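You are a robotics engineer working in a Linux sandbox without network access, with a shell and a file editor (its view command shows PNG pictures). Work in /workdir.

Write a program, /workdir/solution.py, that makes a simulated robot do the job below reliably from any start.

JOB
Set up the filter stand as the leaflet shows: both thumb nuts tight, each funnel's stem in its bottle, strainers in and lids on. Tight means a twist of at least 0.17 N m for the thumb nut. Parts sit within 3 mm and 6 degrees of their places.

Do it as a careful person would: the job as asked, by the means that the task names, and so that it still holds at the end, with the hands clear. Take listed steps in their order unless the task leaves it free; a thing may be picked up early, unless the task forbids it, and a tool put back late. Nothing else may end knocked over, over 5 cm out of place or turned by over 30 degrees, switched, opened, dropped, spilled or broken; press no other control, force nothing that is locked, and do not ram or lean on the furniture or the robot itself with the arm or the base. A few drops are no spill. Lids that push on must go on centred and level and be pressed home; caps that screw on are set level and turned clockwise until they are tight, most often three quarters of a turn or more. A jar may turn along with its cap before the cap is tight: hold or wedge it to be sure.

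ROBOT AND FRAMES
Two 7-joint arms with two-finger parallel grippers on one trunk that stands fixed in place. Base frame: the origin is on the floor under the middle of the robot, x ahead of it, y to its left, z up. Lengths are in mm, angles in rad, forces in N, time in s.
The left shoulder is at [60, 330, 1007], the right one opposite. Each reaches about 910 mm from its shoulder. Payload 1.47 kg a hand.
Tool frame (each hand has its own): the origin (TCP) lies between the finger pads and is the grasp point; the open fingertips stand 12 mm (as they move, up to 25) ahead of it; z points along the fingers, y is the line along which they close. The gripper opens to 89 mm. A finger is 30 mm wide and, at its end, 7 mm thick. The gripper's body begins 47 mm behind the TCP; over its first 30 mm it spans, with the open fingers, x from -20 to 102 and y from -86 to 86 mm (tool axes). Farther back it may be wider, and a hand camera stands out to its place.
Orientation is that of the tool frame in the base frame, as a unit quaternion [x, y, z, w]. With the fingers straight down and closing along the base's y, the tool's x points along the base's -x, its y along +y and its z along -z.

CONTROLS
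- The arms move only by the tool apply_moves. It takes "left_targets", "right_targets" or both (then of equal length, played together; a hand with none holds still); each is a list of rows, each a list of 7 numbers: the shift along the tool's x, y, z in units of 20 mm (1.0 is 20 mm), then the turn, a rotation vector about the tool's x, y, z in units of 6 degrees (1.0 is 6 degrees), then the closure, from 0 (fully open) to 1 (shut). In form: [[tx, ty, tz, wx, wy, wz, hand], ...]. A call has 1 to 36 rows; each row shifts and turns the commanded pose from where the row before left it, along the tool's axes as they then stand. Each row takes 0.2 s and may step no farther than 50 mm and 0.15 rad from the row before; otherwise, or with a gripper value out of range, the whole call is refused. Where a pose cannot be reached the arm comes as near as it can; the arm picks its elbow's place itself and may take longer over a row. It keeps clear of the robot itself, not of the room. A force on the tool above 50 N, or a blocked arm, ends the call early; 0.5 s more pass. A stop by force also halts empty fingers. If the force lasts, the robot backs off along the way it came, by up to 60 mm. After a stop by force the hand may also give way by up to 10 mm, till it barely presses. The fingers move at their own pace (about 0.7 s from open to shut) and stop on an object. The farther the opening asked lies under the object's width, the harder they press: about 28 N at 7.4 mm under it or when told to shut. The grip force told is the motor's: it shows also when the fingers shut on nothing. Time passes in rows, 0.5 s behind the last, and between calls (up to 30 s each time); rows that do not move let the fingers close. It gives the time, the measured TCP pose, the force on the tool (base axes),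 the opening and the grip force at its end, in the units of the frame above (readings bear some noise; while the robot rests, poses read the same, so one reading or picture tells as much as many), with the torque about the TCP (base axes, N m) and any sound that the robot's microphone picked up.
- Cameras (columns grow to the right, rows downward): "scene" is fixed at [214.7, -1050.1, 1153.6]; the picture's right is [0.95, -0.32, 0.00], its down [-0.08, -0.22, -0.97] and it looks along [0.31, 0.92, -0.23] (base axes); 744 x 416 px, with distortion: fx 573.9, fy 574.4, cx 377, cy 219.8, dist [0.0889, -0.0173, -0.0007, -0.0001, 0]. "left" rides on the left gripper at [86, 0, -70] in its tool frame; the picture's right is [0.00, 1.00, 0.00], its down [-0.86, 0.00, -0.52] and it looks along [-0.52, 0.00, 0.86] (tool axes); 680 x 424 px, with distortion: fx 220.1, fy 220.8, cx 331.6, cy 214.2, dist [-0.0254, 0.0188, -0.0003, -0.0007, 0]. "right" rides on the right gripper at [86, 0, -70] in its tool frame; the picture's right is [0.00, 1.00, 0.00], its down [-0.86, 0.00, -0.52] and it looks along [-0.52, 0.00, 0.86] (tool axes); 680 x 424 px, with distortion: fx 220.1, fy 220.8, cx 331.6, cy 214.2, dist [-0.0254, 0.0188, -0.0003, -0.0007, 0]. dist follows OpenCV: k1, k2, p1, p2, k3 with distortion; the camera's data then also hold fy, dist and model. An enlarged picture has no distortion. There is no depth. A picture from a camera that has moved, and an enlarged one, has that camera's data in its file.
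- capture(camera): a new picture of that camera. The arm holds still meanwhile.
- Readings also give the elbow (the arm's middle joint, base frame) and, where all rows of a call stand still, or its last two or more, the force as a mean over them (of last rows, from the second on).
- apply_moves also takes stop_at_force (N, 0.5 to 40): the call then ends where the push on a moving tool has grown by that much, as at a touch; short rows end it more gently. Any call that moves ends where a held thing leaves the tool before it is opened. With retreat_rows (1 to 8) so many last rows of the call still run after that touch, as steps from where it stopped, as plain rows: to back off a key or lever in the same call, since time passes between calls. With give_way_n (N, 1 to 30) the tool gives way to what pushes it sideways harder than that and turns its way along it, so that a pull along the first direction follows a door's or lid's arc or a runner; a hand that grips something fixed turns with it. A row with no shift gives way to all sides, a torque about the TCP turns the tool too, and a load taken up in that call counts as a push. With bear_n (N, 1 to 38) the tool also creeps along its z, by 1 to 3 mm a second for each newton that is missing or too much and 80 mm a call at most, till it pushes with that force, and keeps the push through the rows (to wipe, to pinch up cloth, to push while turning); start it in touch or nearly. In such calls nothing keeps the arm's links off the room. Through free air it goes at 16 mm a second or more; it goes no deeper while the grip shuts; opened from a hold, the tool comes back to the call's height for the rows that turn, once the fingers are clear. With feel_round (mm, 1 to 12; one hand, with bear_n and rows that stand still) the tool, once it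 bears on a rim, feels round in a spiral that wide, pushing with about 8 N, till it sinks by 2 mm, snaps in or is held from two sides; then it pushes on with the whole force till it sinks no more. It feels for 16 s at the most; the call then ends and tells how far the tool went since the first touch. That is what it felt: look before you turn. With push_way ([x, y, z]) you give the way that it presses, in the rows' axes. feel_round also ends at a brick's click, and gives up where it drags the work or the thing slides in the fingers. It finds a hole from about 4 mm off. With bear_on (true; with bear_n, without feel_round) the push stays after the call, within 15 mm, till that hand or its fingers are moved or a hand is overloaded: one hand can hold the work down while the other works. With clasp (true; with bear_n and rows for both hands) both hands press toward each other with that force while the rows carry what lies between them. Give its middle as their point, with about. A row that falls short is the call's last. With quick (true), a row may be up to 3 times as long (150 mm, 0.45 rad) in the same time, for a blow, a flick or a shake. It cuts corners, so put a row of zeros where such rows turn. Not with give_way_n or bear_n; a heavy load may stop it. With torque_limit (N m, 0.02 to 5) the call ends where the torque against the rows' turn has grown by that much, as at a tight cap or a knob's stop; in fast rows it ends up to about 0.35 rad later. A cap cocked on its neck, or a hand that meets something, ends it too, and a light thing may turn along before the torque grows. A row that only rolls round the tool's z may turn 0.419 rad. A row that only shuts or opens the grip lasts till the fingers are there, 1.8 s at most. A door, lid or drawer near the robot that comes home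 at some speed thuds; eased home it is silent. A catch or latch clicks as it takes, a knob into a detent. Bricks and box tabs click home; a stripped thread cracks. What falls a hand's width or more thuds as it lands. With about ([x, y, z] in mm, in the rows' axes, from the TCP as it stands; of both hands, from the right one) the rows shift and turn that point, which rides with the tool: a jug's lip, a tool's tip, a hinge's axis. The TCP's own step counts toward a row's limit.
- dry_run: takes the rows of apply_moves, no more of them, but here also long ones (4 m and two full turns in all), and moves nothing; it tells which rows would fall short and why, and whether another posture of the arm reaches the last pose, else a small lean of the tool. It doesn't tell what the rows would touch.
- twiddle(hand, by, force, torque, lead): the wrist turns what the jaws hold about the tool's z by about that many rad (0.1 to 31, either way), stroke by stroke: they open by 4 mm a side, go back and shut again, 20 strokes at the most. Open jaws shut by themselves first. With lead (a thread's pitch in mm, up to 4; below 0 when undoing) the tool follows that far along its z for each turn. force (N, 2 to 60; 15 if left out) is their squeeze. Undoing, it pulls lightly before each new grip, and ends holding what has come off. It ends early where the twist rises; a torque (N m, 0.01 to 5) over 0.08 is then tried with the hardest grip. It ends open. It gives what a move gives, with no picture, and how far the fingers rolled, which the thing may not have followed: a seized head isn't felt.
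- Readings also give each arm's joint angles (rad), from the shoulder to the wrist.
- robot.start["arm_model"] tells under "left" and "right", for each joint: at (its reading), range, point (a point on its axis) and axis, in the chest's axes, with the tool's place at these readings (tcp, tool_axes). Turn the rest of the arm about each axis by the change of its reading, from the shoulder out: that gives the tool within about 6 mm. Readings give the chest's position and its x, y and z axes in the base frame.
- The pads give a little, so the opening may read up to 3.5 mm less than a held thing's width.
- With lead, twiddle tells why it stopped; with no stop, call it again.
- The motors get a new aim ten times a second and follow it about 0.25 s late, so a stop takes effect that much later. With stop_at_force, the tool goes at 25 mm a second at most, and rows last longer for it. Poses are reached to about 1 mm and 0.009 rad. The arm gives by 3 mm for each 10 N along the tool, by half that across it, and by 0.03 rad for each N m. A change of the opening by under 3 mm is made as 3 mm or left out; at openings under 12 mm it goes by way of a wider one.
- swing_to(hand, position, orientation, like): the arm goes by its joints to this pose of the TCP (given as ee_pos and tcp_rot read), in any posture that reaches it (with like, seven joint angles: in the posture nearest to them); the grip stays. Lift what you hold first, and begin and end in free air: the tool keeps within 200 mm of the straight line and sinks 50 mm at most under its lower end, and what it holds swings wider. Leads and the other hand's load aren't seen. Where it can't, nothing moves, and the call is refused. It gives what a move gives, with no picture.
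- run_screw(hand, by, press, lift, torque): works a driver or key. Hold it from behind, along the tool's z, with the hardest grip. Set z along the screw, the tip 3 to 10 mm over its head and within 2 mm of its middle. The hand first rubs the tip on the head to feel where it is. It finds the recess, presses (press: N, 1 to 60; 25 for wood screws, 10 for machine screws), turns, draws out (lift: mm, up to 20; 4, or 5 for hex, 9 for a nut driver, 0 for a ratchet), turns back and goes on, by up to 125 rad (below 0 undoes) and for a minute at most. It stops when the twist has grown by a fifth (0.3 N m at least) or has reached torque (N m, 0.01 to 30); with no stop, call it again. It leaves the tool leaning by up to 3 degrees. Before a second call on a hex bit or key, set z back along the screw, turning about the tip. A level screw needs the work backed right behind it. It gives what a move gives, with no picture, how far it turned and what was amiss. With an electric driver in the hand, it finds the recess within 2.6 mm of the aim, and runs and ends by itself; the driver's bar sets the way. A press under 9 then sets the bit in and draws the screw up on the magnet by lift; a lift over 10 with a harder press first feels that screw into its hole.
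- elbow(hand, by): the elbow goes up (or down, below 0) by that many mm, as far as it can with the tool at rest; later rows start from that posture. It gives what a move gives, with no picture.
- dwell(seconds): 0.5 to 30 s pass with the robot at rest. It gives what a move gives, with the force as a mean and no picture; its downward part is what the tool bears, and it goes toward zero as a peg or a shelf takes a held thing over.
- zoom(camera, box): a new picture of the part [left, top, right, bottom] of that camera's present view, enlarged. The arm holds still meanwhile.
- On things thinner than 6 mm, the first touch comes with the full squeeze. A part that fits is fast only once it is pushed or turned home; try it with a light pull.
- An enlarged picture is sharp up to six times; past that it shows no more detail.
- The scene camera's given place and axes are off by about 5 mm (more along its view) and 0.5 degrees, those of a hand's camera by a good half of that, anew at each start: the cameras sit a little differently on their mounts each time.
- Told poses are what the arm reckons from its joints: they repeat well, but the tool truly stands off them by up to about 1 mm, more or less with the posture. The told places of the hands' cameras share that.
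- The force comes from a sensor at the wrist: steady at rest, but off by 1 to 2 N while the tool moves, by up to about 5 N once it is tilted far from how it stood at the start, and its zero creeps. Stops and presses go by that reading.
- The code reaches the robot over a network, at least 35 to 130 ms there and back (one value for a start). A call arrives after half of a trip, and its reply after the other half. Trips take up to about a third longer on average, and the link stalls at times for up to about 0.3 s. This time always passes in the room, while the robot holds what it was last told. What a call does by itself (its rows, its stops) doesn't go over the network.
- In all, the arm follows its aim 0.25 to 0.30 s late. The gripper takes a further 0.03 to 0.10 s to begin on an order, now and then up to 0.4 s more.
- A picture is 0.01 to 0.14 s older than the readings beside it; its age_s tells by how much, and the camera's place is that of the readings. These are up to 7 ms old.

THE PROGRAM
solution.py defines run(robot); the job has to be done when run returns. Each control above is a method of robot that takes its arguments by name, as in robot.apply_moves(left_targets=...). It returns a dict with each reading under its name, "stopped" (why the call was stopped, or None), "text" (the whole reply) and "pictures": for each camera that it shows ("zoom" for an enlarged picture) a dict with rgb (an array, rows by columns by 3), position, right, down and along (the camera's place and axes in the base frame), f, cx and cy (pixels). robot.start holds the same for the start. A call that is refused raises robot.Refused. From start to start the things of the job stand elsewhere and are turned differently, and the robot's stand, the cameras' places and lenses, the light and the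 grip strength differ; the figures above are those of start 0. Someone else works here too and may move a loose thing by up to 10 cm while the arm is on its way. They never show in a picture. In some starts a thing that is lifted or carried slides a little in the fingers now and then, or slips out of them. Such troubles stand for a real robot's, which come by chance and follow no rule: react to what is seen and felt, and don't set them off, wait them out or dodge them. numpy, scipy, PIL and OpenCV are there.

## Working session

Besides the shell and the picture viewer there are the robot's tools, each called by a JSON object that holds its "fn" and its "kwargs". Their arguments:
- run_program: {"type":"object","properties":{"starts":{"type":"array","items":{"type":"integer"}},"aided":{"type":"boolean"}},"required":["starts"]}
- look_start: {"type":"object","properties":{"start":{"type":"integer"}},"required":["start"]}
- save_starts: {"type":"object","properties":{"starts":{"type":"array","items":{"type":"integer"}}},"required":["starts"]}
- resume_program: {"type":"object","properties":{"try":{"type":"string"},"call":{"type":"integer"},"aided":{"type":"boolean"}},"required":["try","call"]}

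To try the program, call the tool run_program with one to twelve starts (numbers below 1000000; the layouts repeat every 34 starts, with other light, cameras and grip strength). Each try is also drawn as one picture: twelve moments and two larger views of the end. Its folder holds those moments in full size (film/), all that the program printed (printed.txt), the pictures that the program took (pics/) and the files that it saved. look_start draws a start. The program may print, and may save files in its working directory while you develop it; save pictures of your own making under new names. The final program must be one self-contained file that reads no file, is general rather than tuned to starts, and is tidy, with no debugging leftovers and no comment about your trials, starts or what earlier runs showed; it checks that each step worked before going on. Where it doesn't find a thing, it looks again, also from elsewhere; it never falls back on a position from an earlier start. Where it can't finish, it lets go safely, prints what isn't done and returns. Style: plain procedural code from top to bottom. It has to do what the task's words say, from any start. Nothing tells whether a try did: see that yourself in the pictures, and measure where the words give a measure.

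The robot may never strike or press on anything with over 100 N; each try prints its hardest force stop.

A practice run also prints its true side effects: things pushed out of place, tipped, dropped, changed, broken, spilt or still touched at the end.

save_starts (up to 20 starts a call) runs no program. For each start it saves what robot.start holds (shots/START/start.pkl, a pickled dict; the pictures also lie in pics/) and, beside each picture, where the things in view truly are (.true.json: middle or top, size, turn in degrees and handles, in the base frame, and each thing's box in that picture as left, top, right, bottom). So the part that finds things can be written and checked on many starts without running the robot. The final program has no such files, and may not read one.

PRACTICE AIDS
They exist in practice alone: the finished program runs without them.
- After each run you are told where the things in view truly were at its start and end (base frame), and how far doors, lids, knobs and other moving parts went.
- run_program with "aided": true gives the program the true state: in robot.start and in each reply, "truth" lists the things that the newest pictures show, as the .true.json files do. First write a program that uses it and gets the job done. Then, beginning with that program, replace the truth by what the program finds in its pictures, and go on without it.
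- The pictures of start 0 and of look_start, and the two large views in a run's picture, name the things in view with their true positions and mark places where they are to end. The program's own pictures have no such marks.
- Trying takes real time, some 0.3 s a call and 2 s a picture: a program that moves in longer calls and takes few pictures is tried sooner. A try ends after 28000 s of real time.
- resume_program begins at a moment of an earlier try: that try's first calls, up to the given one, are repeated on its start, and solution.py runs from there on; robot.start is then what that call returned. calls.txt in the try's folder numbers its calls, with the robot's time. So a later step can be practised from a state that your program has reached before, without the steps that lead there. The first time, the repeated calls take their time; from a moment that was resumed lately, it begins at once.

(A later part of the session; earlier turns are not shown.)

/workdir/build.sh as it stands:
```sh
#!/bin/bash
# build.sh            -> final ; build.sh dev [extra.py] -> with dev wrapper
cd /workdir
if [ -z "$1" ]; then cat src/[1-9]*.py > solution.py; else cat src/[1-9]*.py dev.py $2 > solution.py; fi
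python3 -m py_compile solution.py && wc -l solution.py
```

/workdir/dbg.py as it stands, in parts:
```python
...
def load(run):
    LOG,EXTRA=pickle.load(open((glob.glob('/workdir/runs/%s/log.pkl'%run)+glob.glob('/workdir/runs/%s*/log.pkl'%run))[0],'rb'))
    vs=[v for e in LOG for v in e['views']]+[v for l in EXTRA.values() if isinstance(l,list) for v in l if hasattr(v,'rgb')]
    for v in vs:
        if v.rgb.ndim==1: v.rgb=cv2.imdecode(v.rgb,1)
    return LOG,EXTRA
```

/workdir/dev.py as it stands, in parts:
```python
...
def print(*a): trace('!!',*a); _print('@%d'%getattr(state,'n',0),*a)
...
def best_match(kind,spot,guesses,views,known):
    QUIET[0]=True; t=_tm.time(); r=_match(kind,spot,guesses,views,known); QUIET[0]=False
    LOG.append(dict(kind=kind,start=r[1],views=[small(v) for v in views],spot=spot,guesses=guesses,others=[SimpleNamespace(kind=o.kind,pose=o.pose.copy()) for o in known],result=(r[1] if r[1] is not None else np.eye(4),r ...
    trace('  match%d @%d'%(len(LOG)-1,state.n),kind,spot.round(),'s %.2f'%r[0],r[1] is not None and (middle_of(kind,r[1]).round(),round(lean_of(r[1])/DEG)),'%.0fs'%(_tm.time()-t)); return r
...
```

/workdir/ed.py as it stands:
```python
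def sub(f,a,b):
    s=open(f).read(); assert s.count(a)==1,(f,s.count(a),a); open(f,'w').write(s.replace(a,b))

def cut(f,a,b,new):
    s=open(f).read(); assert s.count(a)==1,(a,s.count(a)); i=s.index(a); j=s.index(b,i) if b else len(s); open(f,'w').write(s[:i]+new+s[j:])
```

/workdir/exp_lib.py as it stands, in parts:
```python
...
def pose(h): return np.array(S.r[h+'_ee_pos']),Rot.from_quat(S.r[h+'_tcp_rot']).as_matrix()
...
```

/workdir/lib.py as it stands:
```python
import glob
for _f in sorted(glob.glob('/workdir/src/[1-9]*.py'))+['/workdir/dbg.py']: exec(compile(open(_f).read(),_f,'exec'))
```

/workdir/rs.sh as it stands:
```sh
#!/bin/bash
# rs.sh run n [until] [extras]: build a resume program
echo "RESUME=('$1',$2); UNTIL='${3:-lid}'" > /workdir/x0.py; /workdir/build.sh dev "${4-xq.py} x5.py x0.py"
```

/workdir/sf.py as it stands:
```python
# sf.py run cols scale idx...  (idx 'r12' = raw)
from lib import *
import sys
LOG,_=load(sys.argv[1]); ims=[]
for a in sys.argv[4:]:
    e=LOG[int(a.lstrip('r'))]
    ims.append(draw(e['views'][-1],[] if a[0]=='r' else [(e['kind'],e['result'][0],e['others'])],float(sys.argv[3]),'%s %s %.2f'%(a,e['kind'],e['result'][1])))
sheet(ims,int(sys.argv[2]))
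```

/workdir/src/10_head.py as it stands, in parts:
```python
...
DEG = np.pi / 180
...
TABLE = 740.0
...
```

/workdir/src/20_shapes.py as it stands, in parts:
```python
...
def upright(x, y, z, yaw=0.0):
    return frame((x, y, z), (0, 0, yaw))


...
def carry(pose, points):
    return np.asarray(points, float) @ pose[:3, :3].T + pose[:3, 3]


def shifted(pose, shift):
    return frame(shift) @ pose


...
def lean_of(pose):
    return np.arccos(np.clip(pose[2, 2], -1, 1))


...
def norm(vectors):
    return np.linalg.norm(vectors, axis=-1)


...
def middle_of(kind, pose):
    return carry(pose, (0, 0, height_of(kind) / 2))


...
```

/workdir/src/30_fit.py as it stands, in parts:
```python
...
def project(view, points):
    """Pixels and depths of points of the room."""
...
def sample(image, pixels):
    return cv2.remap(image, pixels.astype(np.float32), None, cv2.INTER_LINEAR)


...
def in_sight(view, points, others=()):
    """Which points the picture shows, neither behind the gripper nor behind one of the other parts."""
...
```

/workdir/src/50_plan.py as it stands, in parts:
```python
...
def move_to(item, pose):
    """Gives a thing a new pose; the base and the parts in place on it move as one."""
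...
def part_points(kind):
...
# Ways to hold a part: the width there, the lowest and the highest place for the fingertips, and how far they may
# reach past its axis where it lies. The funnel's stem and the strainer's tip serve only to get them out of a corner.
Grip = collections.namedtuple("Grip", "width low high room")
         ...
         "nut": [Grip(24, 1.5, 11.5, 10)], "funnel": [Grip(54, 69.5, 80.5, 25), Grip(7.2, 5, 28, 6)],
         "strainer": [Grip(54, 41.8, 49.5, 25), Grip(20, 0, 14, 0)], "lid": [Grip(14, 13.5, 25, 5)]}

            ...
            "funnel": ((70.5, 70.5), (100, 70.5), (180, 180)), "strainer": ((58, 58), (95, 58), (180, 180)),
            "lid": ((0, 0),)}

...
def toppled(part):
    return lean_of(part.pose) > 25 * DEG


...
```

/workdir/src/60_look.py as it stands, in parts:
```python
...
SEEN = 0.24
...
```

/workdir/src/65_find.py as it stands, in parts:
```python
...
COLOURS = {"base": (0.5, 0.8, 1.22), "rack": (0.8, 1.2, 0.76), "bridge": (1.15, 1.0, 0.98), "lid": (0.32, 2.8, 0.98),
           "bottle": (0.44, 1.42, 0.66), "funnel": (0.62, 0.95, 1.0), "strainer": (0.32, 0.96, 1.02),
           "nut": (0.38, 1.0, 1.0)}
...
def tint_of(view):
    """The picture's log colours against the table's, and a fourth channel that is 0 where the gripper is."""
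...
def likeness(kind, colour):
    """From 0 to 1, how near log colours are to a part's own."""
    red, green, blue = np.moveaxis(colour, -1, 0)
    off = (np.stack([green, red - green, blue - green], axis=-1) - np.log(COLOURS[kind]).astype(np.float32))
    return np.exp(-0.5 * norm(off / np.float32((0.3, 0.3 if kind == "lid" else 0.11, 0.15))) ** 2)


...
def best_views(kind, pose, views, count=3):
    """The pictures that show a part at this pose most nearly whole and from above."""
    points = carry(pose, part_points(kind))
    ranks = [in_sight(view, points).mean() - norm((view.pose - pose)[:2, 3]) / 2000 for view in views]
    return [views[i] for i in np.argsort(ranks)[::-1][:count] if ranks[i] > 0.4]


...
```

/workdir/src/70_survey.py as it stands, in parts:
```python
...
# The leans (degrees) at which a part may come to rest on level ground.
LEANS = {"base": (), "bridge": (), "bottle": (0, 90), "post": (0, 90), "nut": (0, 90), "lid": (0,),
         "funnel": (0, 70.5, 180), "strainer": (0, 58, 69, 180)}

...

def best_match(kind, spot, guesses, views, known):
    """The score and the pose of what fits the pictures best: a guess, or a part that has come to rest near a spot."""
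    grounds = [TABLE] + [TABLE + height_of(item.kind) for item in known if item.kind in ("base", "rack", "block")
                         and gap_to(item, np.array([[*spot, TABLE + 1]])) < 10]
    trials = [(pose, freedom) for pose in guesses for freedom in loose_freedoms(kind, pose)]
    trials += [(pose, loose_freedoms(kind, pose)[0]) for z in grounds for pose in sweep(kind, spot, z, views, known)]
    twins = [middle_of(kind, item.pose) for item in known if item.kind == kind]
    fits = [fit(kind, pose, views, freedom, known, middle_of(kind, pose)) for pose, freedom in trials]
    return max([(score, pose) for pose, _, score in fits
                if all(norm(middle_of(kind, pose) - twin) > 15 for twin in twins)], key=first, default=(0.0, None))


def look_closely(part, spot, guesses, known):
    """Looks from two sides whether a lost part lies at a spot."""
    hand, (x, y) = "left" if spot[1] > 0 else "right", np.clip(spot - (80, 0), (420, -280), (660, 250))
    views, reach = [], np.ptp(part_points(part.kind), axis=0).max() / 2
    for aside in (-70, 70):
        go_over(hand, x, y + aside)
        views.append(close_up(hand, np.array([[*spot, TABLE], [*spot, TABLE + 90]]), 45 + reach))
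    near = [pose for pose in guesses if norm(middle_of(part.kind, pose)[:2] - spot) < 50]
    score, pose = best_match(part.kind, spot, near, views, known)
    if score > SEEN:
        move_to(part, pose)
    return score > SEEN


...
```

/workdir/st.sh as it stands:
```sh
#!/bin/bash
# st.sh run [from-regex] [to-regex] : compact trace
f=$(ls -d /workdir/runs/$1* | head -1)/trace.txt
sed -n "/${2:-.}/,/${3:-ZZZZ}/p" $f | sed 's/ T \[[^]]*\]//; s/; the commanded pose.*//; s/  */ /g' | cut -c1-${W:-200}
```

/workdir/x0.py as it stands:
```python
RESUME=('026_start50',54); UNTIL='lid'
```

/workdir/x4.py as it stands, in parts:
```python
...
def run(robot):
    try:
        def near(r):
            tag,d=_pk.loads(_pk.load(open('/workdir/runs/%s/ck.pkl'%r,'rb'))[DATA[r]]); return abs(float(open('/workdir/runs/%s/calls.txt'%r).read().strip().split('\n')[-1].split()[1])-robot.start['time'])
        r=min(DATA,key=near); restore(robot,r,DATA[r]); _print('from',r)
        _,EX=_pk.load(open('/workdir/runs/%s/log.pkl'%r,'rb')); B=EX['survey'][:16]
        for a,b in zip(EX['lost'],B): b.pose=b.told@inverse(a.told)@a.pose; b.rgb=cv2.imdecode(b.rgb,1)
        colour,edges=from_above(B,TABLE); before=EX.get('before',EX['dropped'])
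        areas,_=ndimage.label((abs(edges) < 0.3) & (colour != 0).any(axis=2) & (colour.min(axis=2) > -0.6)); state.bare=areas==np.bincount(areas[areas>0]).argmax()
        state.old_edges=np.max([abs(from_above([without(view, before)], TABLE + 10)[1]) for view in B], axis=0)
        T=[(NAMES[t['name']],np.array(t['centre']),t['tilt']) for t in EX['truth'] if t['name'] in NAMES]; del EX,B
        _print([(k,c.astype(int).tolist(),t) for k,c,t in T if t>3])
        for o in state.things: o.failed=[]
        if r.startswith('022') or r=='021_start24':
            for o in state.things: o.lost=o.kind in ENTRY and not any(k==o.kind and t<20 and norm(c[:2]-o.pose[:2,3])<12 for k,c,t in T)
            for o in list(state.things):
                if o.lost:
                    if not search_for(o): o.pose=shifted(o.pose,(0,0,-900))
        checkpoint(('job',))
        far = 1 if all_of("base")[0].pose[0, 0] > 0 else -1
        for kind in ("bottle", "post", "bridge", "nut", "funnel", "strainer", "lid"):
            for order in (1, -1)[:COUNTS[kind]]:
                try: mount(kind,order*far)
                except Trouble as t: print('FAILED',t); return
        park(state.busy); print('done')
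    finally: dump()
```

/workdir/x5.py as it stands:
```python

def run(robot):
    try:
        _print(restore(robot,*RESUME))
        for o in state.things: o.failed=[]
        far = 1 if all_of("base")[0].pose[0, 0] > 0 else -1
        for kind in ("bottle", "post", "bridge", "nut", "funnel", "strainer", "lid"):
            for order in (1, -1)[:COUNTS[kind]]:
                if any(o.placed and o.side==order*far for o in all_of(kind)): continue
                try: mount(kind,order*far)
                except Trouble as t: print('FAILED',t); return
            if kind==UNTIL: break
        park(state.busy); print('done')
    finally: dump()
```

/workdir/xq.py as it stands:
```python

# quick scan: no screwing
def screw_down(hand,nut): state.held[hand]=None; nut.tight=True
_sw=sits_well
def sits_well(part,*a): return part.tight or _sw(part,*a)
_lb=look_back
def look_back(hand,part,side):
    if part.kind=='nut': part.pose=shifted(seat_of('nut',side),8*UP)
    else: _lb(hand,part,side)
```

{"fn": "resume_program", "kwargs": {"try": "026_start50", "call": 54}}

```text
start 50: the program crashed; ended at 65 s after 0 calls; force stops 0; side effects: none; picture: runs/027_start50/film.png
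truly, at the start (base frame, mm): filter stand base middle [686.0, -59.0, 752.0], turned 80.0 degrees; funnel bridge middle [425.0, -13.0, 756.0], turned -91.0 degrees; square post middle [727.0, -220.0, 831.0], turned -87.0 degrees; catch bottle middle [556.0, -172.0, 786.0], turned -107.0 degrees; plastic funnel middle [777.0, 319.0, 781.0], turned -9.0 degrees; cone strainer middle [481.0, 237.0, 765.0], turned -125.0 degrees; strainer lid middle [539.0, 341.0, 754.0], turned -1.0 degrees; square post middle [730.0, -280.0, 831.0], turned -87.0 degrees; catch bottle middle [584.0, -307.0, 786.0], turned -43.0 degrees; plastic funnel middle [650.0, 160.0, 791.0], turned -90.0 degrees; cone strainer middle [732.0, 168.0, 765.0], turned -175.0 degrees; strainer lid middle [385.0, 245.0, 754.0], turned 21.0 degrees; thumb nut middle [680.0, -222.0, 772.0], turned -87.0 degrees; thumb nut middle [683.0, -282.0, 772.0], turned -87.0 degrees; funnel rack middle [610.0, 200.0, 779.0], turned -90.0 degrees; bridge rest middle [415.0, -74.0, 745.0], turned -84.0 degrees
truly, at the end (base frame, mm): filter stand base middle [686.0, -59.0, 752.0], turned 80.0 degrees; funnel bridge middle [425.0, -13.0, 756.0], turned -91.0 degrees; square post middle [727.0, -220.0, 831.0], turned -87.0 degrees; catch bottle middle [523.0, -249.0, 764.0], turned 157.0 degrees; plastic funnel middle [777.0, 319.0, 781.0], turned -9.0 degrees; cone strainer middle [481.0, 237.0, 765.0], turned -125.0 degrees; strainer lid middle [539.0, 341.0, 754.0], turned -1.0 degrees; square post middle [730.0, -280.0, 831.0], turned -87.0 degrees; catch bottle middle [584.0, -307.0, 786.0], turned -43.0 degrees; plastic funnel middle [650.0, 160.0, 791.0], turned -90.0 degrees; cone strainer middle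 [732.0, 168.0, 765.0], turned -175.0 degrees; strainer lid middle [385.0, 245.0, 754.0], turned 21.0 degrees; thumb nut middle [680.0, -222.0, 772.0], turned -87.0 degrees; thumb nut middle [683.0, -282.0, 772.0], turned -87.0 degrees; post block middle [706.0, -251.0, 756.0], turned -87.0 degrees; bridge rest middle [415.0, -74.0, 745.0], turned -84.0 degrees
('search', 'bottle')
Traceback (most recent call last):
  File "solution.py", line 1735, in run
    try: mount(kind,order*far)
         ~~~~~^^^^^^^^^^^^^^^^
  File "solution.py", line 1704, in mount
    trace('=====',kind,side,'@%d'%state.n,'real %.0f cpu %.0f rss %d'%(_tm.time()-_T0,_tm.process_time(),__import__('resource').getrusage(0).ru_maxrss/1000)); checkpoint(('mount',kind,side)); _mount(kind,side)
                                                                                                                                                               ~~~~~~~~~~^^^^^^^^^^^^^^^^^^^^^
  File "solution.py", line 1690, in checkpoint
    cp={id(o):SimpleNamespace(**{**vars(o),'failed':[],'grip':tuple(getattr(o,'grip',()))}) for o in state.things}
                                                              ~~~~~^^^^^^^^^^^^^^^^^^^^^^
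TypeError: 'NoneType' object is not iterable
```

```bash
cd /workdir; sed -i "s/tuple(getattr(o,'grip',()))/tuple(getattr(o,'grip',()) or ())/" dev.py; ./rs.sh 026_start50 54
```

```text
1740 solution.py
```

{"fn": "resume_program", "kwargs": {"try": "026_start50", "call": 54}}

```text
start 50: the program ran to its end; ended at 547 s after 340 calls; force stops 0; side effects: none; picture: runs/028_start50/film.png
truly, at the start (base frame, mm): filter stand base middle [686.0, -59.0, 752.0], turned 80.0 degrees; funnel bridge middle [425.0, -13.0, 756.0], turned -91.0 degrees; square post middle [727.0, -220.0, 831.0], turned -87.0 degrees; catch bottle middle [556.0, -172.0, 786.0], turned -107.0 degrees; plastic funnel middle [777.0, 319.0, 781.0], turned -9.0 degrees; cone strainer middle [481.0, 237.0, 765.0], turned -125.0 degrees; strainer lid middle [539.0, 341.0, 754.0], turned -1.0 degrees; square post middle [730.0, -280.0, 831.0], turned -87.0 degrees; catch bottle middle [584.0, -307.0, 786.0], turned -43.0 degrees; plastic funnel middle [650.0, 160.0, 791.0], turned -90.0 degrees; cone strainer middle [732.0, 168.0, 765.0], turned -175.0 degrees; strainer lid middle [385.0, 245.0, 754.0], turned 21.0 degrees; thumb nut middle [680.0, -222.0, 772.0], turned -87.0 degrees; thumb nut middle [683.0, -282.0, 772.0], turned -87.0 degrees; funnel rack middle [610.0, 200.0, 779.0], turned -90.0 degrees; bridge rest middle [415.0, -74.0, 745.0], turned -84.0 degrees
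truly, at the end (base frame, mm): filter stand base middle [686.0, -59.0, 752.0], turned 80.0 degrees; funnel bridge middle [686.0, -59.0, 899.0], turned -100.0 degrees; square post middle [701.0, 28.0, 831.0], turned -10.0 degrees; catch bottle middle [679.0, -95.0, 804.0], turned 52.0 degrees; plastic funnel middle [680.0, -96.0, 878.0], turned -93.0 degrees; cone strainer middle [680.0, -95.0, 904.0], turned -101.0 degrees; strainer lid middle [693.0, -25.0, 938.0], turned 30.0 degrees; square post middle [671.0, -146.0, 831.0], turned -10.0 degrees; catch bottle middle [693.0, -23.0, 804.0], turned 7.0 degrees; plastic funnel middle [692.0, -24.0, 878.0], turned -70.0 degrees; cone strainer middle [693.0, -24.0, 904.0], turned 131.0 degrees; strainer lid middle [681.0, -94.0, 938.0], turned -20.0 degrees; thumb nut middle [701.0, 28.0, 919.0], turned -46.0 degrees; thumb nut middle [671.0, -146.0, 919.0], turned -29.0 degrees; tube connector middle [420.0, -513.0, 746.0], turned 180.0 degrees; tube connector middle [457.0, -491.0, 746.0], turned 180.0 degrees
('search', 'bottle')
@68 found bottle [ 522. -249.  764.] lean 90
@394 done
```

```bash
cd /workdir; W=170 ./st.sh 028 | grep -E '=====|grip|depth|offc|!!' | sed 's/ r\[[^]]*\]//' | cut -c1-110; W=150 ./st.sh 028 '===== strainer' '===== strainer' | grep -A14 ' depth' | head -16
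```

```text
===== bottle 1 @54 real 0 cpu 0 rss 97
!! found bottle [ 522. -249. 764.] lean 90
 grip right w 48 tilt 8 along 0 head -30 20 from [ 582.73 -306.6 740. ] rest None 0.9s
 depth [ 0.93 0.71 -1.32]
===== bottle -1 @85 real 46 cpu 7 rss 183
 grip right w 48 tilt 48 along 0 head -112 50 from [ 539.57 -206.1 764. ] rest None 1.5s
 depth [-0.23 -0.08 -2.25]
===== post 1 @109 real 81 cpu 9 rss 183
 grip right w 14 tilt 32 along 0 head 4 80 from [ 725.58 -217.68 746. ] rest None 0.2s
 depth [-0.49 -2.57 -0.5 ]
===== post -1 @154 real 136 cpu 11 rss 183
 grip right w 14 tilt 8 along 0 head 4 80 from [ 729. -278.32 746. ] rest None 0.2s
 depth [-0.55 -1.76 -2.32]
===== bridge 1 @184 real 175 cpu 13 rss 183
 grip right w 58 tilt 16 along 0 head 89 80 from [425.39 -12.84 748.17] rest None 0.9s
 depth [ 0.17 -0.5 -1.57]
===== nut 1 @205 real 202 cpu 15 rss 183
 grip right w 24 tilt 24 along 0 head 34 74 from [ 678.35 -221.42 766. ] rest None 0.3s
 depth [0.48 0.36 6.6 ]
===== nut -1 @221 real 220 cpu 17 rss 183
 grip right w 24 tilt 0 along 0 head 4 62 from [ 682. -281.05 766. ] rest None 0.3s
 depth [-0.2 0.24 7.09]
===== funnel 1 @241 real 241 cpu 18 rss 183
 grip right w 54 tilt 24 along 0 head 45 65 from [650.32 160.5 750. ] rest None 0.8s
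 depth [1.49 0.88 1.15]
 offcentre funnel [-0.48 0.84 0. ] 1.0
===== funnel -1 @262 real 272 cpu 21 rss 183
 grip left w 54 tilt 32 along 0 head 15 -70 from [777.37 319.74 740. ] rest None 0.5s
 depth [1.25 0.5 2.04]
 offcentre funnel [-0.09 -0.11 0. ] 0.1
===== strainer 1 @293 real 311 cpu 23 rss 183
 grip left w 54 tilt 24 along 0 head 0 -55 from [732.37 169.23 740. ] rest None 0.7s
 depth [ 1.05 -0.29 1.67]
 offcentre strainer [-0.21 0.36 0. ] 0.4
===== strainer -1 @315 real 340 cpu 26 rss 183
 grip right w 54 tilt 8 along 0 head 15 35 from [480.84 237. 740. ] rest None 0.8s
 depth [ 0.49 0.35 -1.4 ]
 offcentre strainer [-0.02 -0.77 0. ] 0.8
===== lid 1 @341 real 378 cpu 28 rss 183
 grip left w 14 tilt 16 along 0 head -60 -25 from [539.66 341.62 740. ] rest None 0.6s
 depth [ 1.12 -1.3 1.66]
 offcentre lid [ 0.65 -0.87 0. ] 1.1
===== lid -1 @367 real 410 cpu 30 rss 183
 grip right w 14 tilt 8 along 0 head 60 20 from [385.81 245.55 740. ] rest None 0.8s
 depth [ 0.37 0.48 -2.23]
 offcentre lid [0.49 0.16 0. ] 0.5
!! done
 depth [ 1.05 -0.29 1.67]
 #310 427s settle l 2 [690.3, -21.5, 948.4] F [1.4, -0.6, -0.1] w 53.7 19.6 Ey 182 J [ 0.8 0.7 -0.6 1.3 0.7 0.9 -0.9] 
 #311 429s set_opening l 3 [690.4, -21.4, 948.4] F [1.4, -0.6, -0.2] w 62.9 0.1 Ey 182 J [ 0.8 0.7 -0.6 1.3 0.7 0.9 -0.9] 
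 #312 430s let_go l 3 [690.2, -21.4, 963.6] F [1.2, -0.3, 0.0] w 62.9 0.1 Ey 185 J [ 0.8 0.7 -0.6 1.3 0.7 1. -0.8] 
 #313 431s look_back l 2 [690.0, -21.2, 983.7] F [1.5, -0.5, 0.4] w 62.9 0.0 Ey 187 J [ 0.8 0.7 -0.6 1.2 0.7 1. -0.8] 
 fit107 @314 look_back bridge [685.3 -59.39 892.73] r[-0.04 0.06 79.96] d [ 0.5 -0.3 0.7] s 0.76 w 0.59
 fit108 @315 look_back strainer [691.38 -23.58 878.48] r[ 0. 0. -54.88] d [ 0.3 -0.5 0. ] s 0.66 w 0.54
 fit109 @315 look_back strainer [691.65 -23.79 879.13] r[ 0.02 -0.32 -54.88] d [ 0.5 -0.7 0.6] s 0.70 w 0.56
 offcentre strainer [-0.21 0.36 0. ] 0.4
===== strainer -1 @315 real 340 cpu 26 rss 183
```

```bash
cd /workdir
python3 - <<'E'
import pickle,glob
from types import SimpleNamespace
for r in ['021_start24','021_start26','021_start27','022_start28','022_start29','022_start30','022_start23']:
    _,EX=pickle.load(open('runs/%s/log.pkl'%r,'rb'))
    print(r,[(t['name'].split()[-1],[int(c) for c in t['centre']],t['tilt']) for t in EX['truth'] if t['tilt']>3 and 'tube' not in t['name']])
E
./build.sh dev "xq.py x4.py"
```

```text
021_start24 [('bridge', [478, 130, 755], 8), ('funnel', [551, 549, 757], 71), ('strainer', [728, 362, 765], 180), ('funnel', [705, 511, 756], 70)]
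021_start26 [('strainer', [565, 335, 755], 58)]
021_start27 [('post', [718, -280, 831], 8)]
022_start28 [('funnel', [736, 183, 756], 70), ('strainer', [696, 601, 765], 180), ('post', [677, -69, 747], 90), ('bottle', [492, -101, 763], 90), ('funnel', [842, 401, 781], 180), ('strainer', [451, 464, 765], 180)]
022_start29 [('post', [673, -7, 747], 90), ('bottle', [582, -188, 786], 50), ('funnel', [386, 523, 781], 180), ('funnel', [463, 193, 756], 70), ('strainer', [627, 415, 755], 58), ('lid', [493, 269, 755], 138)]
022_start30 [('post', [686, -255, 773], 90), ('funnel', [658, 417, 756], 70), ('strainer', [646, 284, 829], 92), ('bottle', [692, -121, 764], 90), ('funnel', [720, 74, 756], 71), ('strainer', [739, 306, 755], 58), ('lid', [488, 239, 755], 4)]
022_start23 [('post', [665, -170, 747], 90), ('bottle', [366, -247, 764], 90), ('funnel', [578, 306, 835], 71), ('strainer', [369, 431, 765], 180), ('funnel', [768, 234, 756], 71), ('strainer', [723, 213, 759], 69)]
1754 solution.py
```

{"fn": "resume_program", "kwargs": {"try": "022_start28", "call": 204}}

```text
start 28: the program ran to its end; ended at 944 s after 466 calls; force stops 0; side effects: none; picture: runs/029_start28/film.png
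truly, at the start (base frame, mm): filter stand base middle [613.0, 147.0, 752.0], turned -91.0 degrees; funnel bridge middle [484.0, 88.0, 756.0], turned -90.0 degrees; square post middle [626.0, -60.0, 831.0], turned -98.0 degrees; catch bottle middle [475.0, -163.0, 786.0], turned 34.0 degrees; plastic funnel middle [726.0, 197.0, 781.0], turned -93.0 degrees; cone strainer middle [701.0, 510.0, 765.0], turned 127.0 degrees; strainer lid middle [536.0, 402.0, 754.0], turned 177.0 degrees; square post middle [617.0, -120.0, 831.0], turned -98.0 degrees; catch bottle middle [482.0, -67.0, 786.0], turned 63.0 degrees; plastic funnel middle [786.0, 350.0, 781.0], turned 102.0 degrees; cone strainer middle [543.0, 479.0, 765.0], turned -104.0 degrees; strainer lid middle [504.0, 264.0, 754.0], turned -170.0 degrees; thumb nut middle [579.0, -54.0, 772.0], turned -98.0 degrees; thumb nut middle [571.0, -113.0, 772.0], turned -98.0 degrees; post block middle [600.0, -87.0, 756.0], turned -98.0 degrees; bridge rest middle [484.0, 88.0, 745.0], turned -90.0 degrees
truly, at the end (base frame, mm): filter stand base middle [613.0, 147.0, 752.0], turned -91.0 degrees; funnel bridge middle [484.0, 92.0, 756.0], turned -91.0 degrees; square post middle [626.0, -60.0, 831.0], turned -98.0 degrees; catch bottle middle [475.0, -164.0, 786.0], turned 34.0 degrees; plastic funnel middle [736.0, 183.0, 756.0], turned 25.0 degrees; cone strainer middle [696.0, 601.0, 765.0], turned -98.0 degrees; strainer lid middle [536.0, 402.0, 754.0], turned 177.0 degrees; square post middle [677.0, -69.0, 747.0], turned -13.0 degrees; catch bottle middle [492.0, -101.0, 763.0], turned -164.0 degrees; plastic funnel middle [842.0, 401.0, 781.0], turned 163.0 degrees; cone strainer middle [451.0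, 464.0, 765.0], turned -83.0 degrees; strainer lid middle [532.0, 282.0, 754.0], turned 138.0 degrees; thumb nut middle [579.0, -54.0, 772.0], turned -98.0 degrees; thumb nut middle [571.0, -113.0, 772.0], turned -98.0 degrees; funnel rack middle [660.0, 350.0, 779.0], turned -90.0 degrees; tube connector middle [470.0, -363.0, 746.0], turned 180.0 degrees
from 022_start28
[('funnel', [736, 183, 756], 70), ('strainer', [696, 601, 765], 180), ('post', [677, -69, 747], 90), ('bottle', [492, -101, 763], 90), ('funnel', [842, 401, 781], 180), ('strainer', [451, 464, 765], 180)]
@209 found lid [529. 285. 753.] lean 0
@216 found bottle [ 486. -100.  764.] lean 90
@248 found strainer [693. 604. 765.] lean 180
@450 A strainer is not found.
@458 found funnel [733. 185. 757.] lean 71
@462 found funnel [839. 404. 781.] lean 180
@472 found post [671. -67. 747.] lean 90
@670 A strainer is not found.
@670 FAILED a bottle could not be put in its place
```

```bash
cd /workdir; W=150 ./st.sh 029 '== search @248' 'not found' | grep -E 'match|search|fit' | grep -v 'find' | head -40;  W=150 ./st.sh 029 '== search @216' 'found' | grep -E 'match|search' | head
```

```text
== search @248 strainer [540.25 480.78 740. ] r[0. 0. 0.]
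 match11 @254 strainer [540. 481.] s 0.09 (array([567., 437., 760.]), 69) 3s
 match17 @268 strainer [447. 453.] s 0.22 (array([447., 468., 766.]), 180) 3s
 match18 @272 strainer [432. 462.] s 0.22 (array([447., 468., 766.]), 180) 3s
 match19 @279 strainer [722. 212.] s 0.20 (array([725., 199., 760.]), 69) 2s
 match25 @313 strainer [824. 383.] s 0.20 (array([839., 404., 766.]), 180) 2s
 match26 @317 strainer [831. 424.] s 0.20 (array([839., 404., 766.]), 180) 2s
 match27 @327 strainer [686. -2.] s 0.10 (array([659., -23., 757.]), 58) 2s
 match28 @335 strainer [742. 162.] s 0.19 (array([725., 199., 760.]), 69) 2s
 match29 @343 strainer [ 664. -132.] s 0.13 (array([ 634., -125., 757.]), 58) 2s
 match30 @348 strainer [502. 264.] s 0.19 (array([528., 284., 766.]), 180) 2s
 match31 @357 strainer [453. -94.] s 0.11 (array([474., -75., 766.]), 180) 2s
 match37 @397 strainer [270. 274.] s 0.17 (array([238., 252., 757.]), 58) 3s
 match38 @404 strainer [ 620. -520.] s 0.14 (array([ 593., -525., 760.]), 69) 2s
 match39 @412 strainer [898. 248.] s 0.14 (array([922., 254., 757.]), 58) 2s
 match40 @420 strainer [ 690. -499.] s 0.14 (array([ 672., -497., 760.]), 69) 2s
 match41 @428 strainer [894. 5.] s 0.23 (array([859., 26., 760.]), 69) 2s
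 match42 @435 strainer [270. 424.] s 0.15 (array([308., 417., 760.]), 69) 2s
 match43 @439 strainer [270. 341.] s 0.14 (array([238., 294., 757.]), 58) 2s
 match44 @446 strainer [ 270. -368.] s 0.16 (array([ 236., -367., 757.]), 58) 2s
 match45 @450 strainer [ 270. -283.] s 0.18 (array([ 235., -247., 757.]), 58) 2s
== search @216 strainer [699.85 512.81 740. ] r[0. 0. 0.]
 match2 @226 strainer [700. 513.] s 0.07 (array([721., 556., 757.]), 58) 3s
 match8 @238 strainer [451. 455.] s 0.22 (array([447., 468., 766.]), 180) 2s
 match9 @242 strainer [432. 464.] s 0.22 (array([447., 468., 766.]), 180) 2s
 match10 @248 strainer [680. 592.] s 0.25 (array([693., 604., 766.]), 180) 2s
```

```bash
cd /workdir; python3 sf.py 029 3 0.6 r17 17 10 25 41 19
```

```text
(no output)
```

View /workdir/v/a.png

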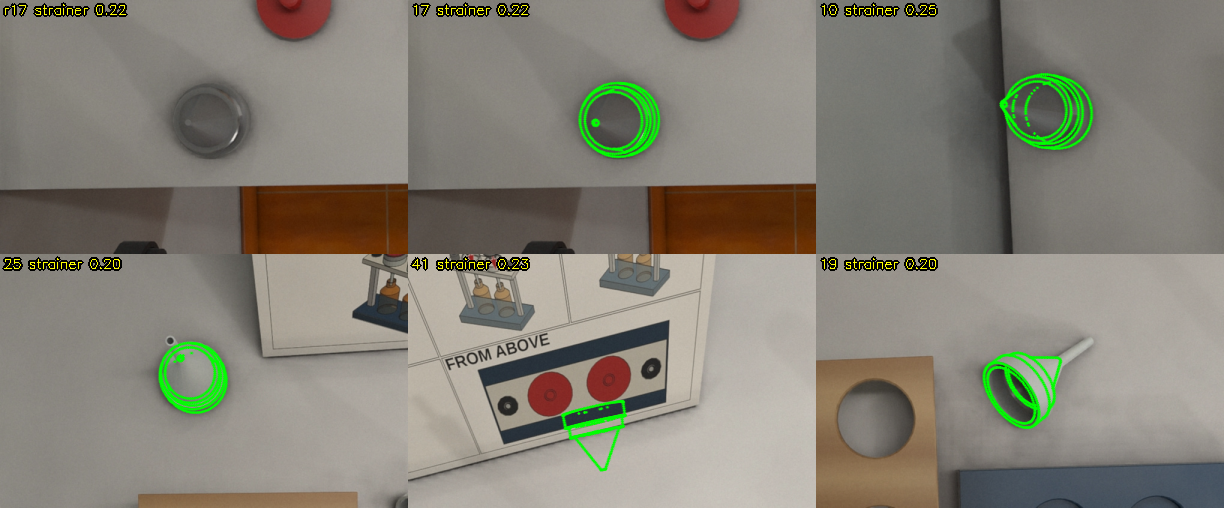

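```bash
cd /workdir; cat dbg.py | head -40; cat t31.py
```

```text
import pickle,glob,time
def draw(view,items,sc=1.0,txt=''):
    im=cv2.resize(view.rgb[...,::-1].copy(),None,fx=sc,fy=sc,interpolation=cv2.INTER_AREA if sc<1 else cv2.INTER_CUBIC)
    for kind,pose,*o in items:
        P,_=outline(kind,carry(inverse(pose),view.pose[:3,3]),1.5); P=carry(pose,P)
        s=in_sight(view,P,o[0] if o else ()); uv,_=project(view,P)
        for (u,v),k in zip((uv+0.5)*sc-0.5,s):
            if abs(u)<5000 and abs(v)<5000: cv2.circle(im,(int(round(u*8)),int(round(v*8))),6,(0,255,0) if k else (0,0,255),-1,cv2.LINE_AA,3)
    cv2.putText(im,txt,(3,14),0,0.45,(0,0,0),3);cv2.putText(im,txt,(3,14),0,0.45,(0,255,255),1)
    return im
def sheet(ims,cols,name='v/a.png'):
    h=max(i.shape[0] for i in ims); w=max(i.shape[1] for i in ims)
    M=np.zeros(((len(ims)+cols-1)//cols*h,cols*w,3),np.uint8)
    for k,i in enumerate(ims): M[k//cols*h:k//cols*h+i.shape[0],k%cols*w:k%cols*w+i.shape[1]]=i
    cv2.imwrite(name,M)
def pstr(p): return '%s r%s'%(p[:3,3].round(2),(turn_of(p)/DEG).round(2))
def oldview(p,corr=None):
    h=p['hand']; t=frame(p['read'][h+'_ee_pos']); t[:3,:3]=Rotation.from_quat(p['read'][h+'_tcp_rot']).as_matrix()
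    return make_view(p,np.eye(4) if corr is None else corr,t,p['read'][h+'_gripper_width'])
np.set_printoptions(suppress=True,linewidth=200)
def load(run):
    LOG,EXTRA=pickle.load(open((glob.glob('/workdir/runs/%s/log.pkl'%run)+glob.glob('/workdir/runs/%s*/log.pkl'%run))[0],'rb'))
    vs=[v for e in LOG for v in e['views']]+[v for l in EXTRA.values() if isinstance(l,list) for v in l if hasattr(v,'rgb')]
    for v in vs:
        if v.rgb.ndim==1: v.rgb=cv2.imdecode(v.rgb,1)
    return LOG,EXTRA
# offline search test on drop datasets
from lib import *
import sys
NAMES={'filter stand base':'base','funnel bridge':'bridge','square post':'post','catch bottle':'bottle','plastic funnel':'funnel','cone strainer':'strainer','strainer lid':'lid','thumb nut':'nut','funnel rack':'rack'}
ims=[]
def crop(v,p,items,txt,R=45):
    uv,d=project(v,p[None]); r=int(R*v.fx/d[0]); u,w=uv[0].astype(int)
    sc=140/r; im=draw(v,items,sc); im=np.pad(im,((600,600),(600,600),(0,0))); U,W=int(u*sc)+600,int(w*sc)+600
    im=im[W-140:W+140,U-140:U+140].copy(); cv2.putText(im,txt,(3,14),0,0.45,(0,255,255),1); return im
for r in sys.argv[1:]:
    LOG,EX=load(r); V=EX['lost']; B=EX['survey'][:16]
    for a,b in zip(V,B): b.pose=b.told@inverse(a.told)@a.pose
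    T=[(NAMES[t['name']],np.array(t['centre']),t['tilt']) for t in EX['truth'] if t['name'] in NAMES]
    before=EX.get('before',EX['dropped'])
    colour,edges=from_above(B,TABLE)
    bare=(abs(edges) < 0.3) & (colour != 0).any(axis=2) & (colour.min(axis=2) > -0.6)
    old=np.max([abs(from_above([without(view, before)], TABLE + 10)[1]) for view in B], axis=0)
    im=np.clip(np.exp(colour)*170,0,255).astype(np.uint8)[...,::-1].copy(); im2=im.copy(); im2[bare]=(0,160,0)
    known=[o for o in EX['dropped'] if any(k==o.kind and t<20 and norm(c[:2]-o.pose[:2,3])<12 for k,c,t in T) or o.kind=='block']
    lost=[(k,c,t) for k,c,t in T if not any(k==o.kind and t<20 and norm(c[:2]-o.pose[:2,3])<12 for o in known)]
    print('==',r,[(k,c.astype(int).tolist(),t) for k,c,t in lost])
    for k,c,t in lost:
        S=new_spots(k,V,known,old); d=[int(norm(s-c[:2])) for s in S]
        if not S: print('  ',k,'no spots'); continue
        i=int(np.argmin(d)); t0=time.time()
        vs=best_views(k,upright(*S[i],TABLE),V,6); vs=vs[:1]+[v for v in vs if norm((v.pose-vs[0].pose)[:3,3])>20][:1]
        sc,p=best_match(k,S[i],[],vs,known)
        if p is not None: ims+=[crop(v,middle_of(k,p),[(k,p,known)],'%s %s %.2f'%(r[-2:],k,sc),100 if k=='post' else 60) for v in vs]
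        print('  ',k,c.astype(int),t,'spots',len(S),'rank',i,'d',d[i],'-> %.2f'%sc,p is not None and (middle_of(k,p).round(),round(lean_of(p)/DEG)),'%.0fs'%(time.time()-t0),flush=True)
sheet(ims,6)
```

```bash
cd /workdir; cat > t38.py <<'E'
from lib import *
import sys
def med(kind,pose,views,known):
    P=carry(pose,part_points(kind)); P=0.8*P+0.2*middle_of(kind,pose)
    c=np.vstack([sample(tint_of(v),project(v,P[in_sight(v,P,known)])[0][None])[0,:,:3] for v in views if in_sight(v,P,known).any()] or [np.zeros((1,3))])
    m=np.median(c,axis=0); return np.exp([m[1],m[0]-m[1],m[2]-m[1]]).round(2), (round(float(likeness(kind,m)),3) if kind in COLOURS else None)
NAMES={'filter stand base':'base','funnel bridge':'bridge','square post':'post','catch bottle':'bottle','plastic funnel':'funnel','cone strainer':'strainer','strainer lid':'lid','thumb nut':'nut','funnel rack':'rack'}
if __name__=='__main__':
  for r in ['029','026_start46','026_start50','025']:
    LOG,_=load(r)
    for i,e in enumerate(LOG):
        if 'spot' in e and e['result'][1]>0.16 and i<50: print(r,i,e['kind'],middle_of(e['kind'],e['result'][0]).round(),round(lean_of(e['result'][0])/DEG),'%.2f'%e['result'][1],*med(e['kind'],e['result'][0],e['views'],e['others']))
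  for r in ['021_start24','021_start26','022_start28','022_start29','022_start30','022_start23']:
    LOG,EX=load(r); V=EX['lost']
    T=[(NAMES[t['name']],np.array(t['centre']),t['tilt']) for t in EX['truth'] if t['name'] in NAMES]
    known=[o for o in EX['dropped'] if any(k==o.kind and t<20 and norm(c[:2]-o.pose[:2,3])<12 for k,c,t in T) or o.kind=='block']
    for k,c,t in T:
        if k in('strainer','funnel','lid') and t>20:
            vs=best_views(k,upright(*c[:2],TABLE),V,6); vs=vs[:1]+[v for v in vs if norm((v.pose-vs[0].pose)[:3,3])>20][:1]
            if not vs: continue
            sc,p=best_match(k,c[:2],[],vs,known)
            print(r,k,c,t,'-> %.2f'%sc,middle_of(k,p).round(),round(lean_of(p)/DEG),*med(k,p,vs,known),flush=True)
E
python3 t38.py 2>&1 | cut -c1-150 | awk '!s[$3 $4 $5 $6 $7 $8]++'
```

```text
029 0 lid [529. 285. 753.] 0 0.50 [0.41 2.3  0.99] 0.594
029 1 bottle [ 486. -100.  764.] 90 0.36 [0.44 1.47 0.61] 0.806
029 8 strainer [447. 468. 766.] 180 0.22 [0.62 1.   1.  ] 0.083
029 10 strainer [693. 604. 766.] 180 0.25 [0.65 0.98 1.  ] 0.059
029 19 strainer [725. 199. 760.] 69 0.20 [1.14 0.96 0.99] 0.0
029 25 strainer [839. 404. 766.] 180 0.20 [0.98 0.97 1.  ] 0.001
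029 28 strainer [725. 199. 760.] 69 0.19 [1.05 0.97 1.  ] 0.0
029 30 strainer [528. 284. 766.] 180 0.19 [0.42 2.18 1.01] 0.0
029 37 strainer [238. 252. 757.] 58 0.17 [0.9  1.92 0.36] 0.0
029 41 strainer [859.  26. 760.] 69 0.23 [0.93 1.   1.  ] 0.002
029 44 strainer [ 236. -367.  757.] 58 0.16 [1.18 1.99 0.2 ] 0.0
029 45 strainer [ 235. -247.  757.] 58 0.18 [1.02 1.77 0.39] 0.0
029 46 funnel [733. 185. 757.] 71 0.29 [1.09 0.96 1.  ] 0.165
029 47 funnel [839. 404. 781.] 180 0.36 [0.98 0.97 1.  ] 0.302
029 48 post [671. -67. 747.] 90 0.35 [1.14 1.   1.04] None
026_start46 25 bottle [ 618. -302.  787.] 0 0.52 [0.52 1.27 0.78] 0.28
026_start50 28 bottle [ 538. -211.  764.] 90 0.21 [0.48 1.44 0.67] 0.939
026_start50 34 bottle [ 522. -249.  764.] 90 0.38 [0.42 1.51 0.59] 0.622
026_start50 35 bottle [ 522. -249.  761.] 88 0.49 [0.43 1.5  0.58] 0.605
026_start50 36 bottle [ 522. -249.  761.] 89 0.50 [0.43 1.5  0.58] 0.602
026_start50 42 bottle [ 522. -249.  762.] 88 0.45 [0.42 1.51 0.58] 0.601
025 0 funnel [756.  38. 757.] 70 0.31 [0.96 0.97 1.  ] 0.349
021_start24 funnel [551. 549. 757.] 71 -> 0.31 [550. 551. 757.] 70 [0.92 0.96 1.  ] 0.426
021_start24 strainer [728. 362. 765.] 180 -> 0.14 [695. 389. 844.] 180 [0.65 1.04 0.83] 0.019
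021_start24 funnel [705. 511. 756.] 70 -> 0.28 [704. 511. 757.] 70 [0.96 0.95 1.01] 0.353
021_start26 strainer [565. 335. 755.] 58 -> 0.24 [565. 337. 757.] 58 [0.64 1.   1.  ] 0.065
022_start28 funnel [736. 183. 756.] 70 -> 0.30 [733. 185. 757.] 70 [1.05 0.97 1.  ] 0.212
022_start28 strainer [696. 601. 765.] 180 -> 0.24 [692. 608. 757.] 58 [0.58 0.97 1.02] 0.135
022_start28 funnel [842. 401. 781.] 180 -> 0.31 [839. 404. 781.] 180 [0.87 0.97 1.01] 0.522
022_start28 strainer [451. 464. 765.] 180 -> 0.22 [447. 468. 766.] 180 [0.6  0.99 1.  ] 0.105
022_start29 funnel [386. 523. 781.] 180 -> 0.20 [387. 522. 781.] 180 [0.9  0.97 1.  ] 0.45
022_start29 funnel [463. 193. 756.] 70 -> 0.25 [463. 192. 757.] 70 [1.08 0.97 1.  ] 0.18
022_start29 strainer [627. 415. 755.] 58 -> 0.21 [628. 412. 757.] 58 [0.53 0.99 1.  ] 0.224
022_start29 lid [493. 269. 755.] 138 -> 0.13 [493. 268. 753.] 0 [0.27 2.99 0.93] 0.781
022_start30 funnel [658. 417. 756.] 70 -> 0.32 [658. 415. 757.] 70 [1.05 0.97 1.  ] 0.207
022_start30 strainer [646. 284. 829.] 92 -> 0.12 [611. 312. 835.] 58 [0.67 1.21 0.78] 0.001
022_start30 funnel [720.  74. 756.] 71 -> 0.22 [725.  72. 757.] 70 [1.03 0.97 1.01] 0.235
022_start30 strainer [739. 306. 755.] 58 -> 0.16 [717. 337. 757.] 58 [0.66 1.   0.98] 0.049
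022_start23 funnel [578. 306. 835.] 71 -> 0.41 [578. 309. 835.] 70 [1.05 0.98 1.01] 0.203
022_start23 strainer [369. 431. 765.] 180 -> 0.29 [369. 434. 766.] 180 [0.53 1.   1.  ] 0.218
022_start23 funnel [768. 234. 756.] 71 -> 0.34 [767. 237. 757.] 70 [0.91 0.96 1.02] 0.443
022_start23 strainer [723. 213. 759.] 69 -> 0.26 [723. 216. 760.] 69 [0.52 0.98 1.02] 0.259
```

```bash
cd /workdir; python3 - <<'E'
from ed import *
f='src/70_survey.py'
sub(f,'''def best_match(''','''def in_its_colour(kind, pose, views, known):
    """Whether the pictures show a part's colour where it would lie at this pose."""
    points = 0.8 * carry(pose, part_points(kind)) + 0.2 * middle_of(kind, pose)
    colours = np.vstack([sample(tint_of(view), project(view, points[None])[0])[0, in_sight(view, points, known), :3]
                         for view in views])
    return kind not in COLOURS or (len(colours) > 0 and likeness(kind, np.median(colours, axis=0)) > 0.03)


def best_match(''')
cut(f,'''    return max([(score, pose) for pose, _, score in fits''','''def look_closely''','''    return max([(score, pose) for pose, _, score in fits if in_its_colour(kind, pose, views, known)
                and all(norm(middle_of(kind, pose) - twin) > 15 for twin in twins)], key=first, default=(0.0, None))


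''')
sub(f,'''    """Looks from two sides whether a lost part lies at a spot."""''','''    """Looks from two sides whether a lost part lies at a spot; after failed grips the match has to be better."""''')
sub(f,'''    if score > SEEN:
        move_to(part, pose)
    return score > SEEN''','''    found = score > (0.16 if part.kind == "strainer" else 0.21) + 0.01 * len(part.failed)
    if found:
        move_to(part, pose)
    return found''')
sub(f,'"lid": (0,),\n','"lid": (0, 138.5),\n')
f='src/50_plan.py'
sub(f,'''"lid": ((0, 0),)}''','''"lid": ((0, 0), (24, 0), (138.5, 138.5))}''')
sub(f,'''"lid": [Grip(14, 13.5, 25, 5)]}''','''"lid": [Grip(14, 13.5, 25, 5), Grip(54, 1.5, 14, 15)]}''')
sub(f,'''# reach past its axis where it lies. The funnel's stem and the strainer's tip serve only to get them out of a corner.''','''# reach past its axis where it lies. The second ones (stem, tip, rim) serve only to turn a part that has toppled.''')
sub('x4.py','o.pose=shifted(o.pose,(0,0,-900))','o.pose=shifted(o.pose,(0,0,-900)); o.lost=False')
E
./build.sh dev "xq.py x4.py"; python3 lint.py | grep -v '^long 1[67]'
```

```text
1763 solution.py
unused _sys
unused VERBOSE
unused _cp
unused SHORT
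unused true_things
unused _os
long 766 123          "strainer": [Grip(54, 41.8, 49.5, 25), Grip(20, 0, 
shadow run in restore
unused local d in run
unused local tag in run
unused local d in near
unused local tag in near
```

{"fn": "resume_program", "kwargs": {"try": "022_start28", "call": 204}}

```text
start 28: the program ran to its end; ended at 633 s after 253 calls; force stops 0; side effects: none; picture: runs/030_start28/film.png
truly, at the start (base frame, mm): filter stand base middle [613.0, 147.0, 752.0], turned -91.0 degrees; funnel bridge middle [484.0, 88.0, 756.0], turned -90.0 degrees; square post middle [626.0, -60.0, 831.0], turned -98.0 degrees; catch bottle middle [475.0, -163.0, 786.0], turned 34.0 degrees; plastic funnel middle [726.0, 197.0, 781.0], turned -93.0 degrees; cone strainer middle [701.0, 510.0, 765.0], turned 127.0 degrees; strainer lid middle [536.0, 402.0, 754.0], turned 177.0 degrees; square post middle [617.0, -120.0, 831.0], turned -98.0 degrees; catch bottle middle [482.0, -67.0, 786.0], turned 63.0 degrees; plastic funnel middle [786.0, 350.0, 781.0], turned 102.0 degrees; cone strainer middle [543.0, 479.0, 765.0], turned -104.0 degrees; strainer lid middle [504.0, 264.0, 754.0], turned -170.0 degrees; thumb nut middle [579.0, -54.0, 772.0], turned -98.0 degrees; thumb nut middle [571.0, -113.0, 772.0], turned -98.0 degrees; post block middle [600.0, -87.0, 756.0], turned -98.0 degrees; bridge rest middle [484.0, 88.0, 745.0], turned -90.0 degrees
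truly, at the end (base frame, mm): filter stand base middle [613.0, 147.0, 752.0], turned -91.0 degrees; funnel bridge middle [614.0, 148.0, 899.0], turned -91.0 degrees; square post middle [614.0, 235.0, 831.0], turned -90.0 degrees; catch bottle middle [614.0, 184.0, 804.0], turned 139.0 degrees; plastic funnel middle [736.0, 183.0, 756.0], turned 25.0 degrees; cone strainer middle [696.0, 601.0, 765.0], turned -98.0 degrees; strainer lid middle [536.0, 402.0, 754.0], turned 177.0 degrees; square post middle [612.0, 59.0, 831.0], turned 179.0 degrees; catch bottle middle [614.0, 112.0, 804.0], turned -166.0 degrees; plastic funnel middle [842.0, 401.0, 781.0], turned 163.0 degrees; cone strainer middle [451.0, 464.0, 765.0], turned -83.0 degrees; strainer lid middle [532.0, 282.0, 754.0], turned 138.0 degrees; thumb nut middle [579.0, -54.0, 772.0], turned -98.0 degrees; thumb nut middle [571.0, -113.0, 772.0], turned -98.0 degrees; bridge rest middle [484.0, 88.0, 745.0], turned -90.0 degrees; post block middle [600.0, -87.0, 756.0], turned -98.0 degrees
from 022_start28
[('funnel', [736, 183, 756], 70), ('strainer', [696, 601, 765], 180), ('post', [677, -69, 747], 90), ('bottle', [492, -101, 763], 90), ('funnel', [842, 401, 781], 180), ('strainer', [451, 464, 765], 180)]
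@209 found lid [529. 285. 753.] lean 0
@216 found bottle [ 487. -100.  764.] lean 90
@239 found strainer [447. 468. 765.] lean 180
@257 found strainer [450. 453. 766.] lean 0
@264 found funnel [733. 186. 757.] lean 70
@268 found funnel [839. 404. 781.] lean 180
@278 found post [671. -67. 747.] lean 90
@413 With a nut: no grip reaches the nut and its place.
@425 found nut [574. -53. 773.] lean 1
@425 With a nut: no grip reaches the nut and its place.
@429 found nut [574. -53. 773.] lean 1
@429 With a nut: no grip reaches the nut and its place.
@433 found nut [574. -53. 773.] lean 0
@433 With a nut: no grip reaches the nut and its place.
@437 found nut [574. -53. 773.] lean 1
@437 With a nut: no grip reaches the nut and its place.
@441 found nut [574. -53. 772.] lean 0
@441 With a nut: no grip reaches the nut and its place.
@445 found nut [574. -53. 772.] lean 0
@445 With a nut: no grip reaches the nut and its place.
@449 found nut [574. -53. 774.] lean 0
@449 With a nut: no grip reaches the nut and its place.
@453 found nut [574. -53. 774.] lean 0
@453 With a nut: no grip reaches the nut and its place.
@457 found nut [574. -53. 774.] lean 0
@457 With a nut: no grip reaches the nut and its place.
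@457 FAILED a nut could not be put in its place
```

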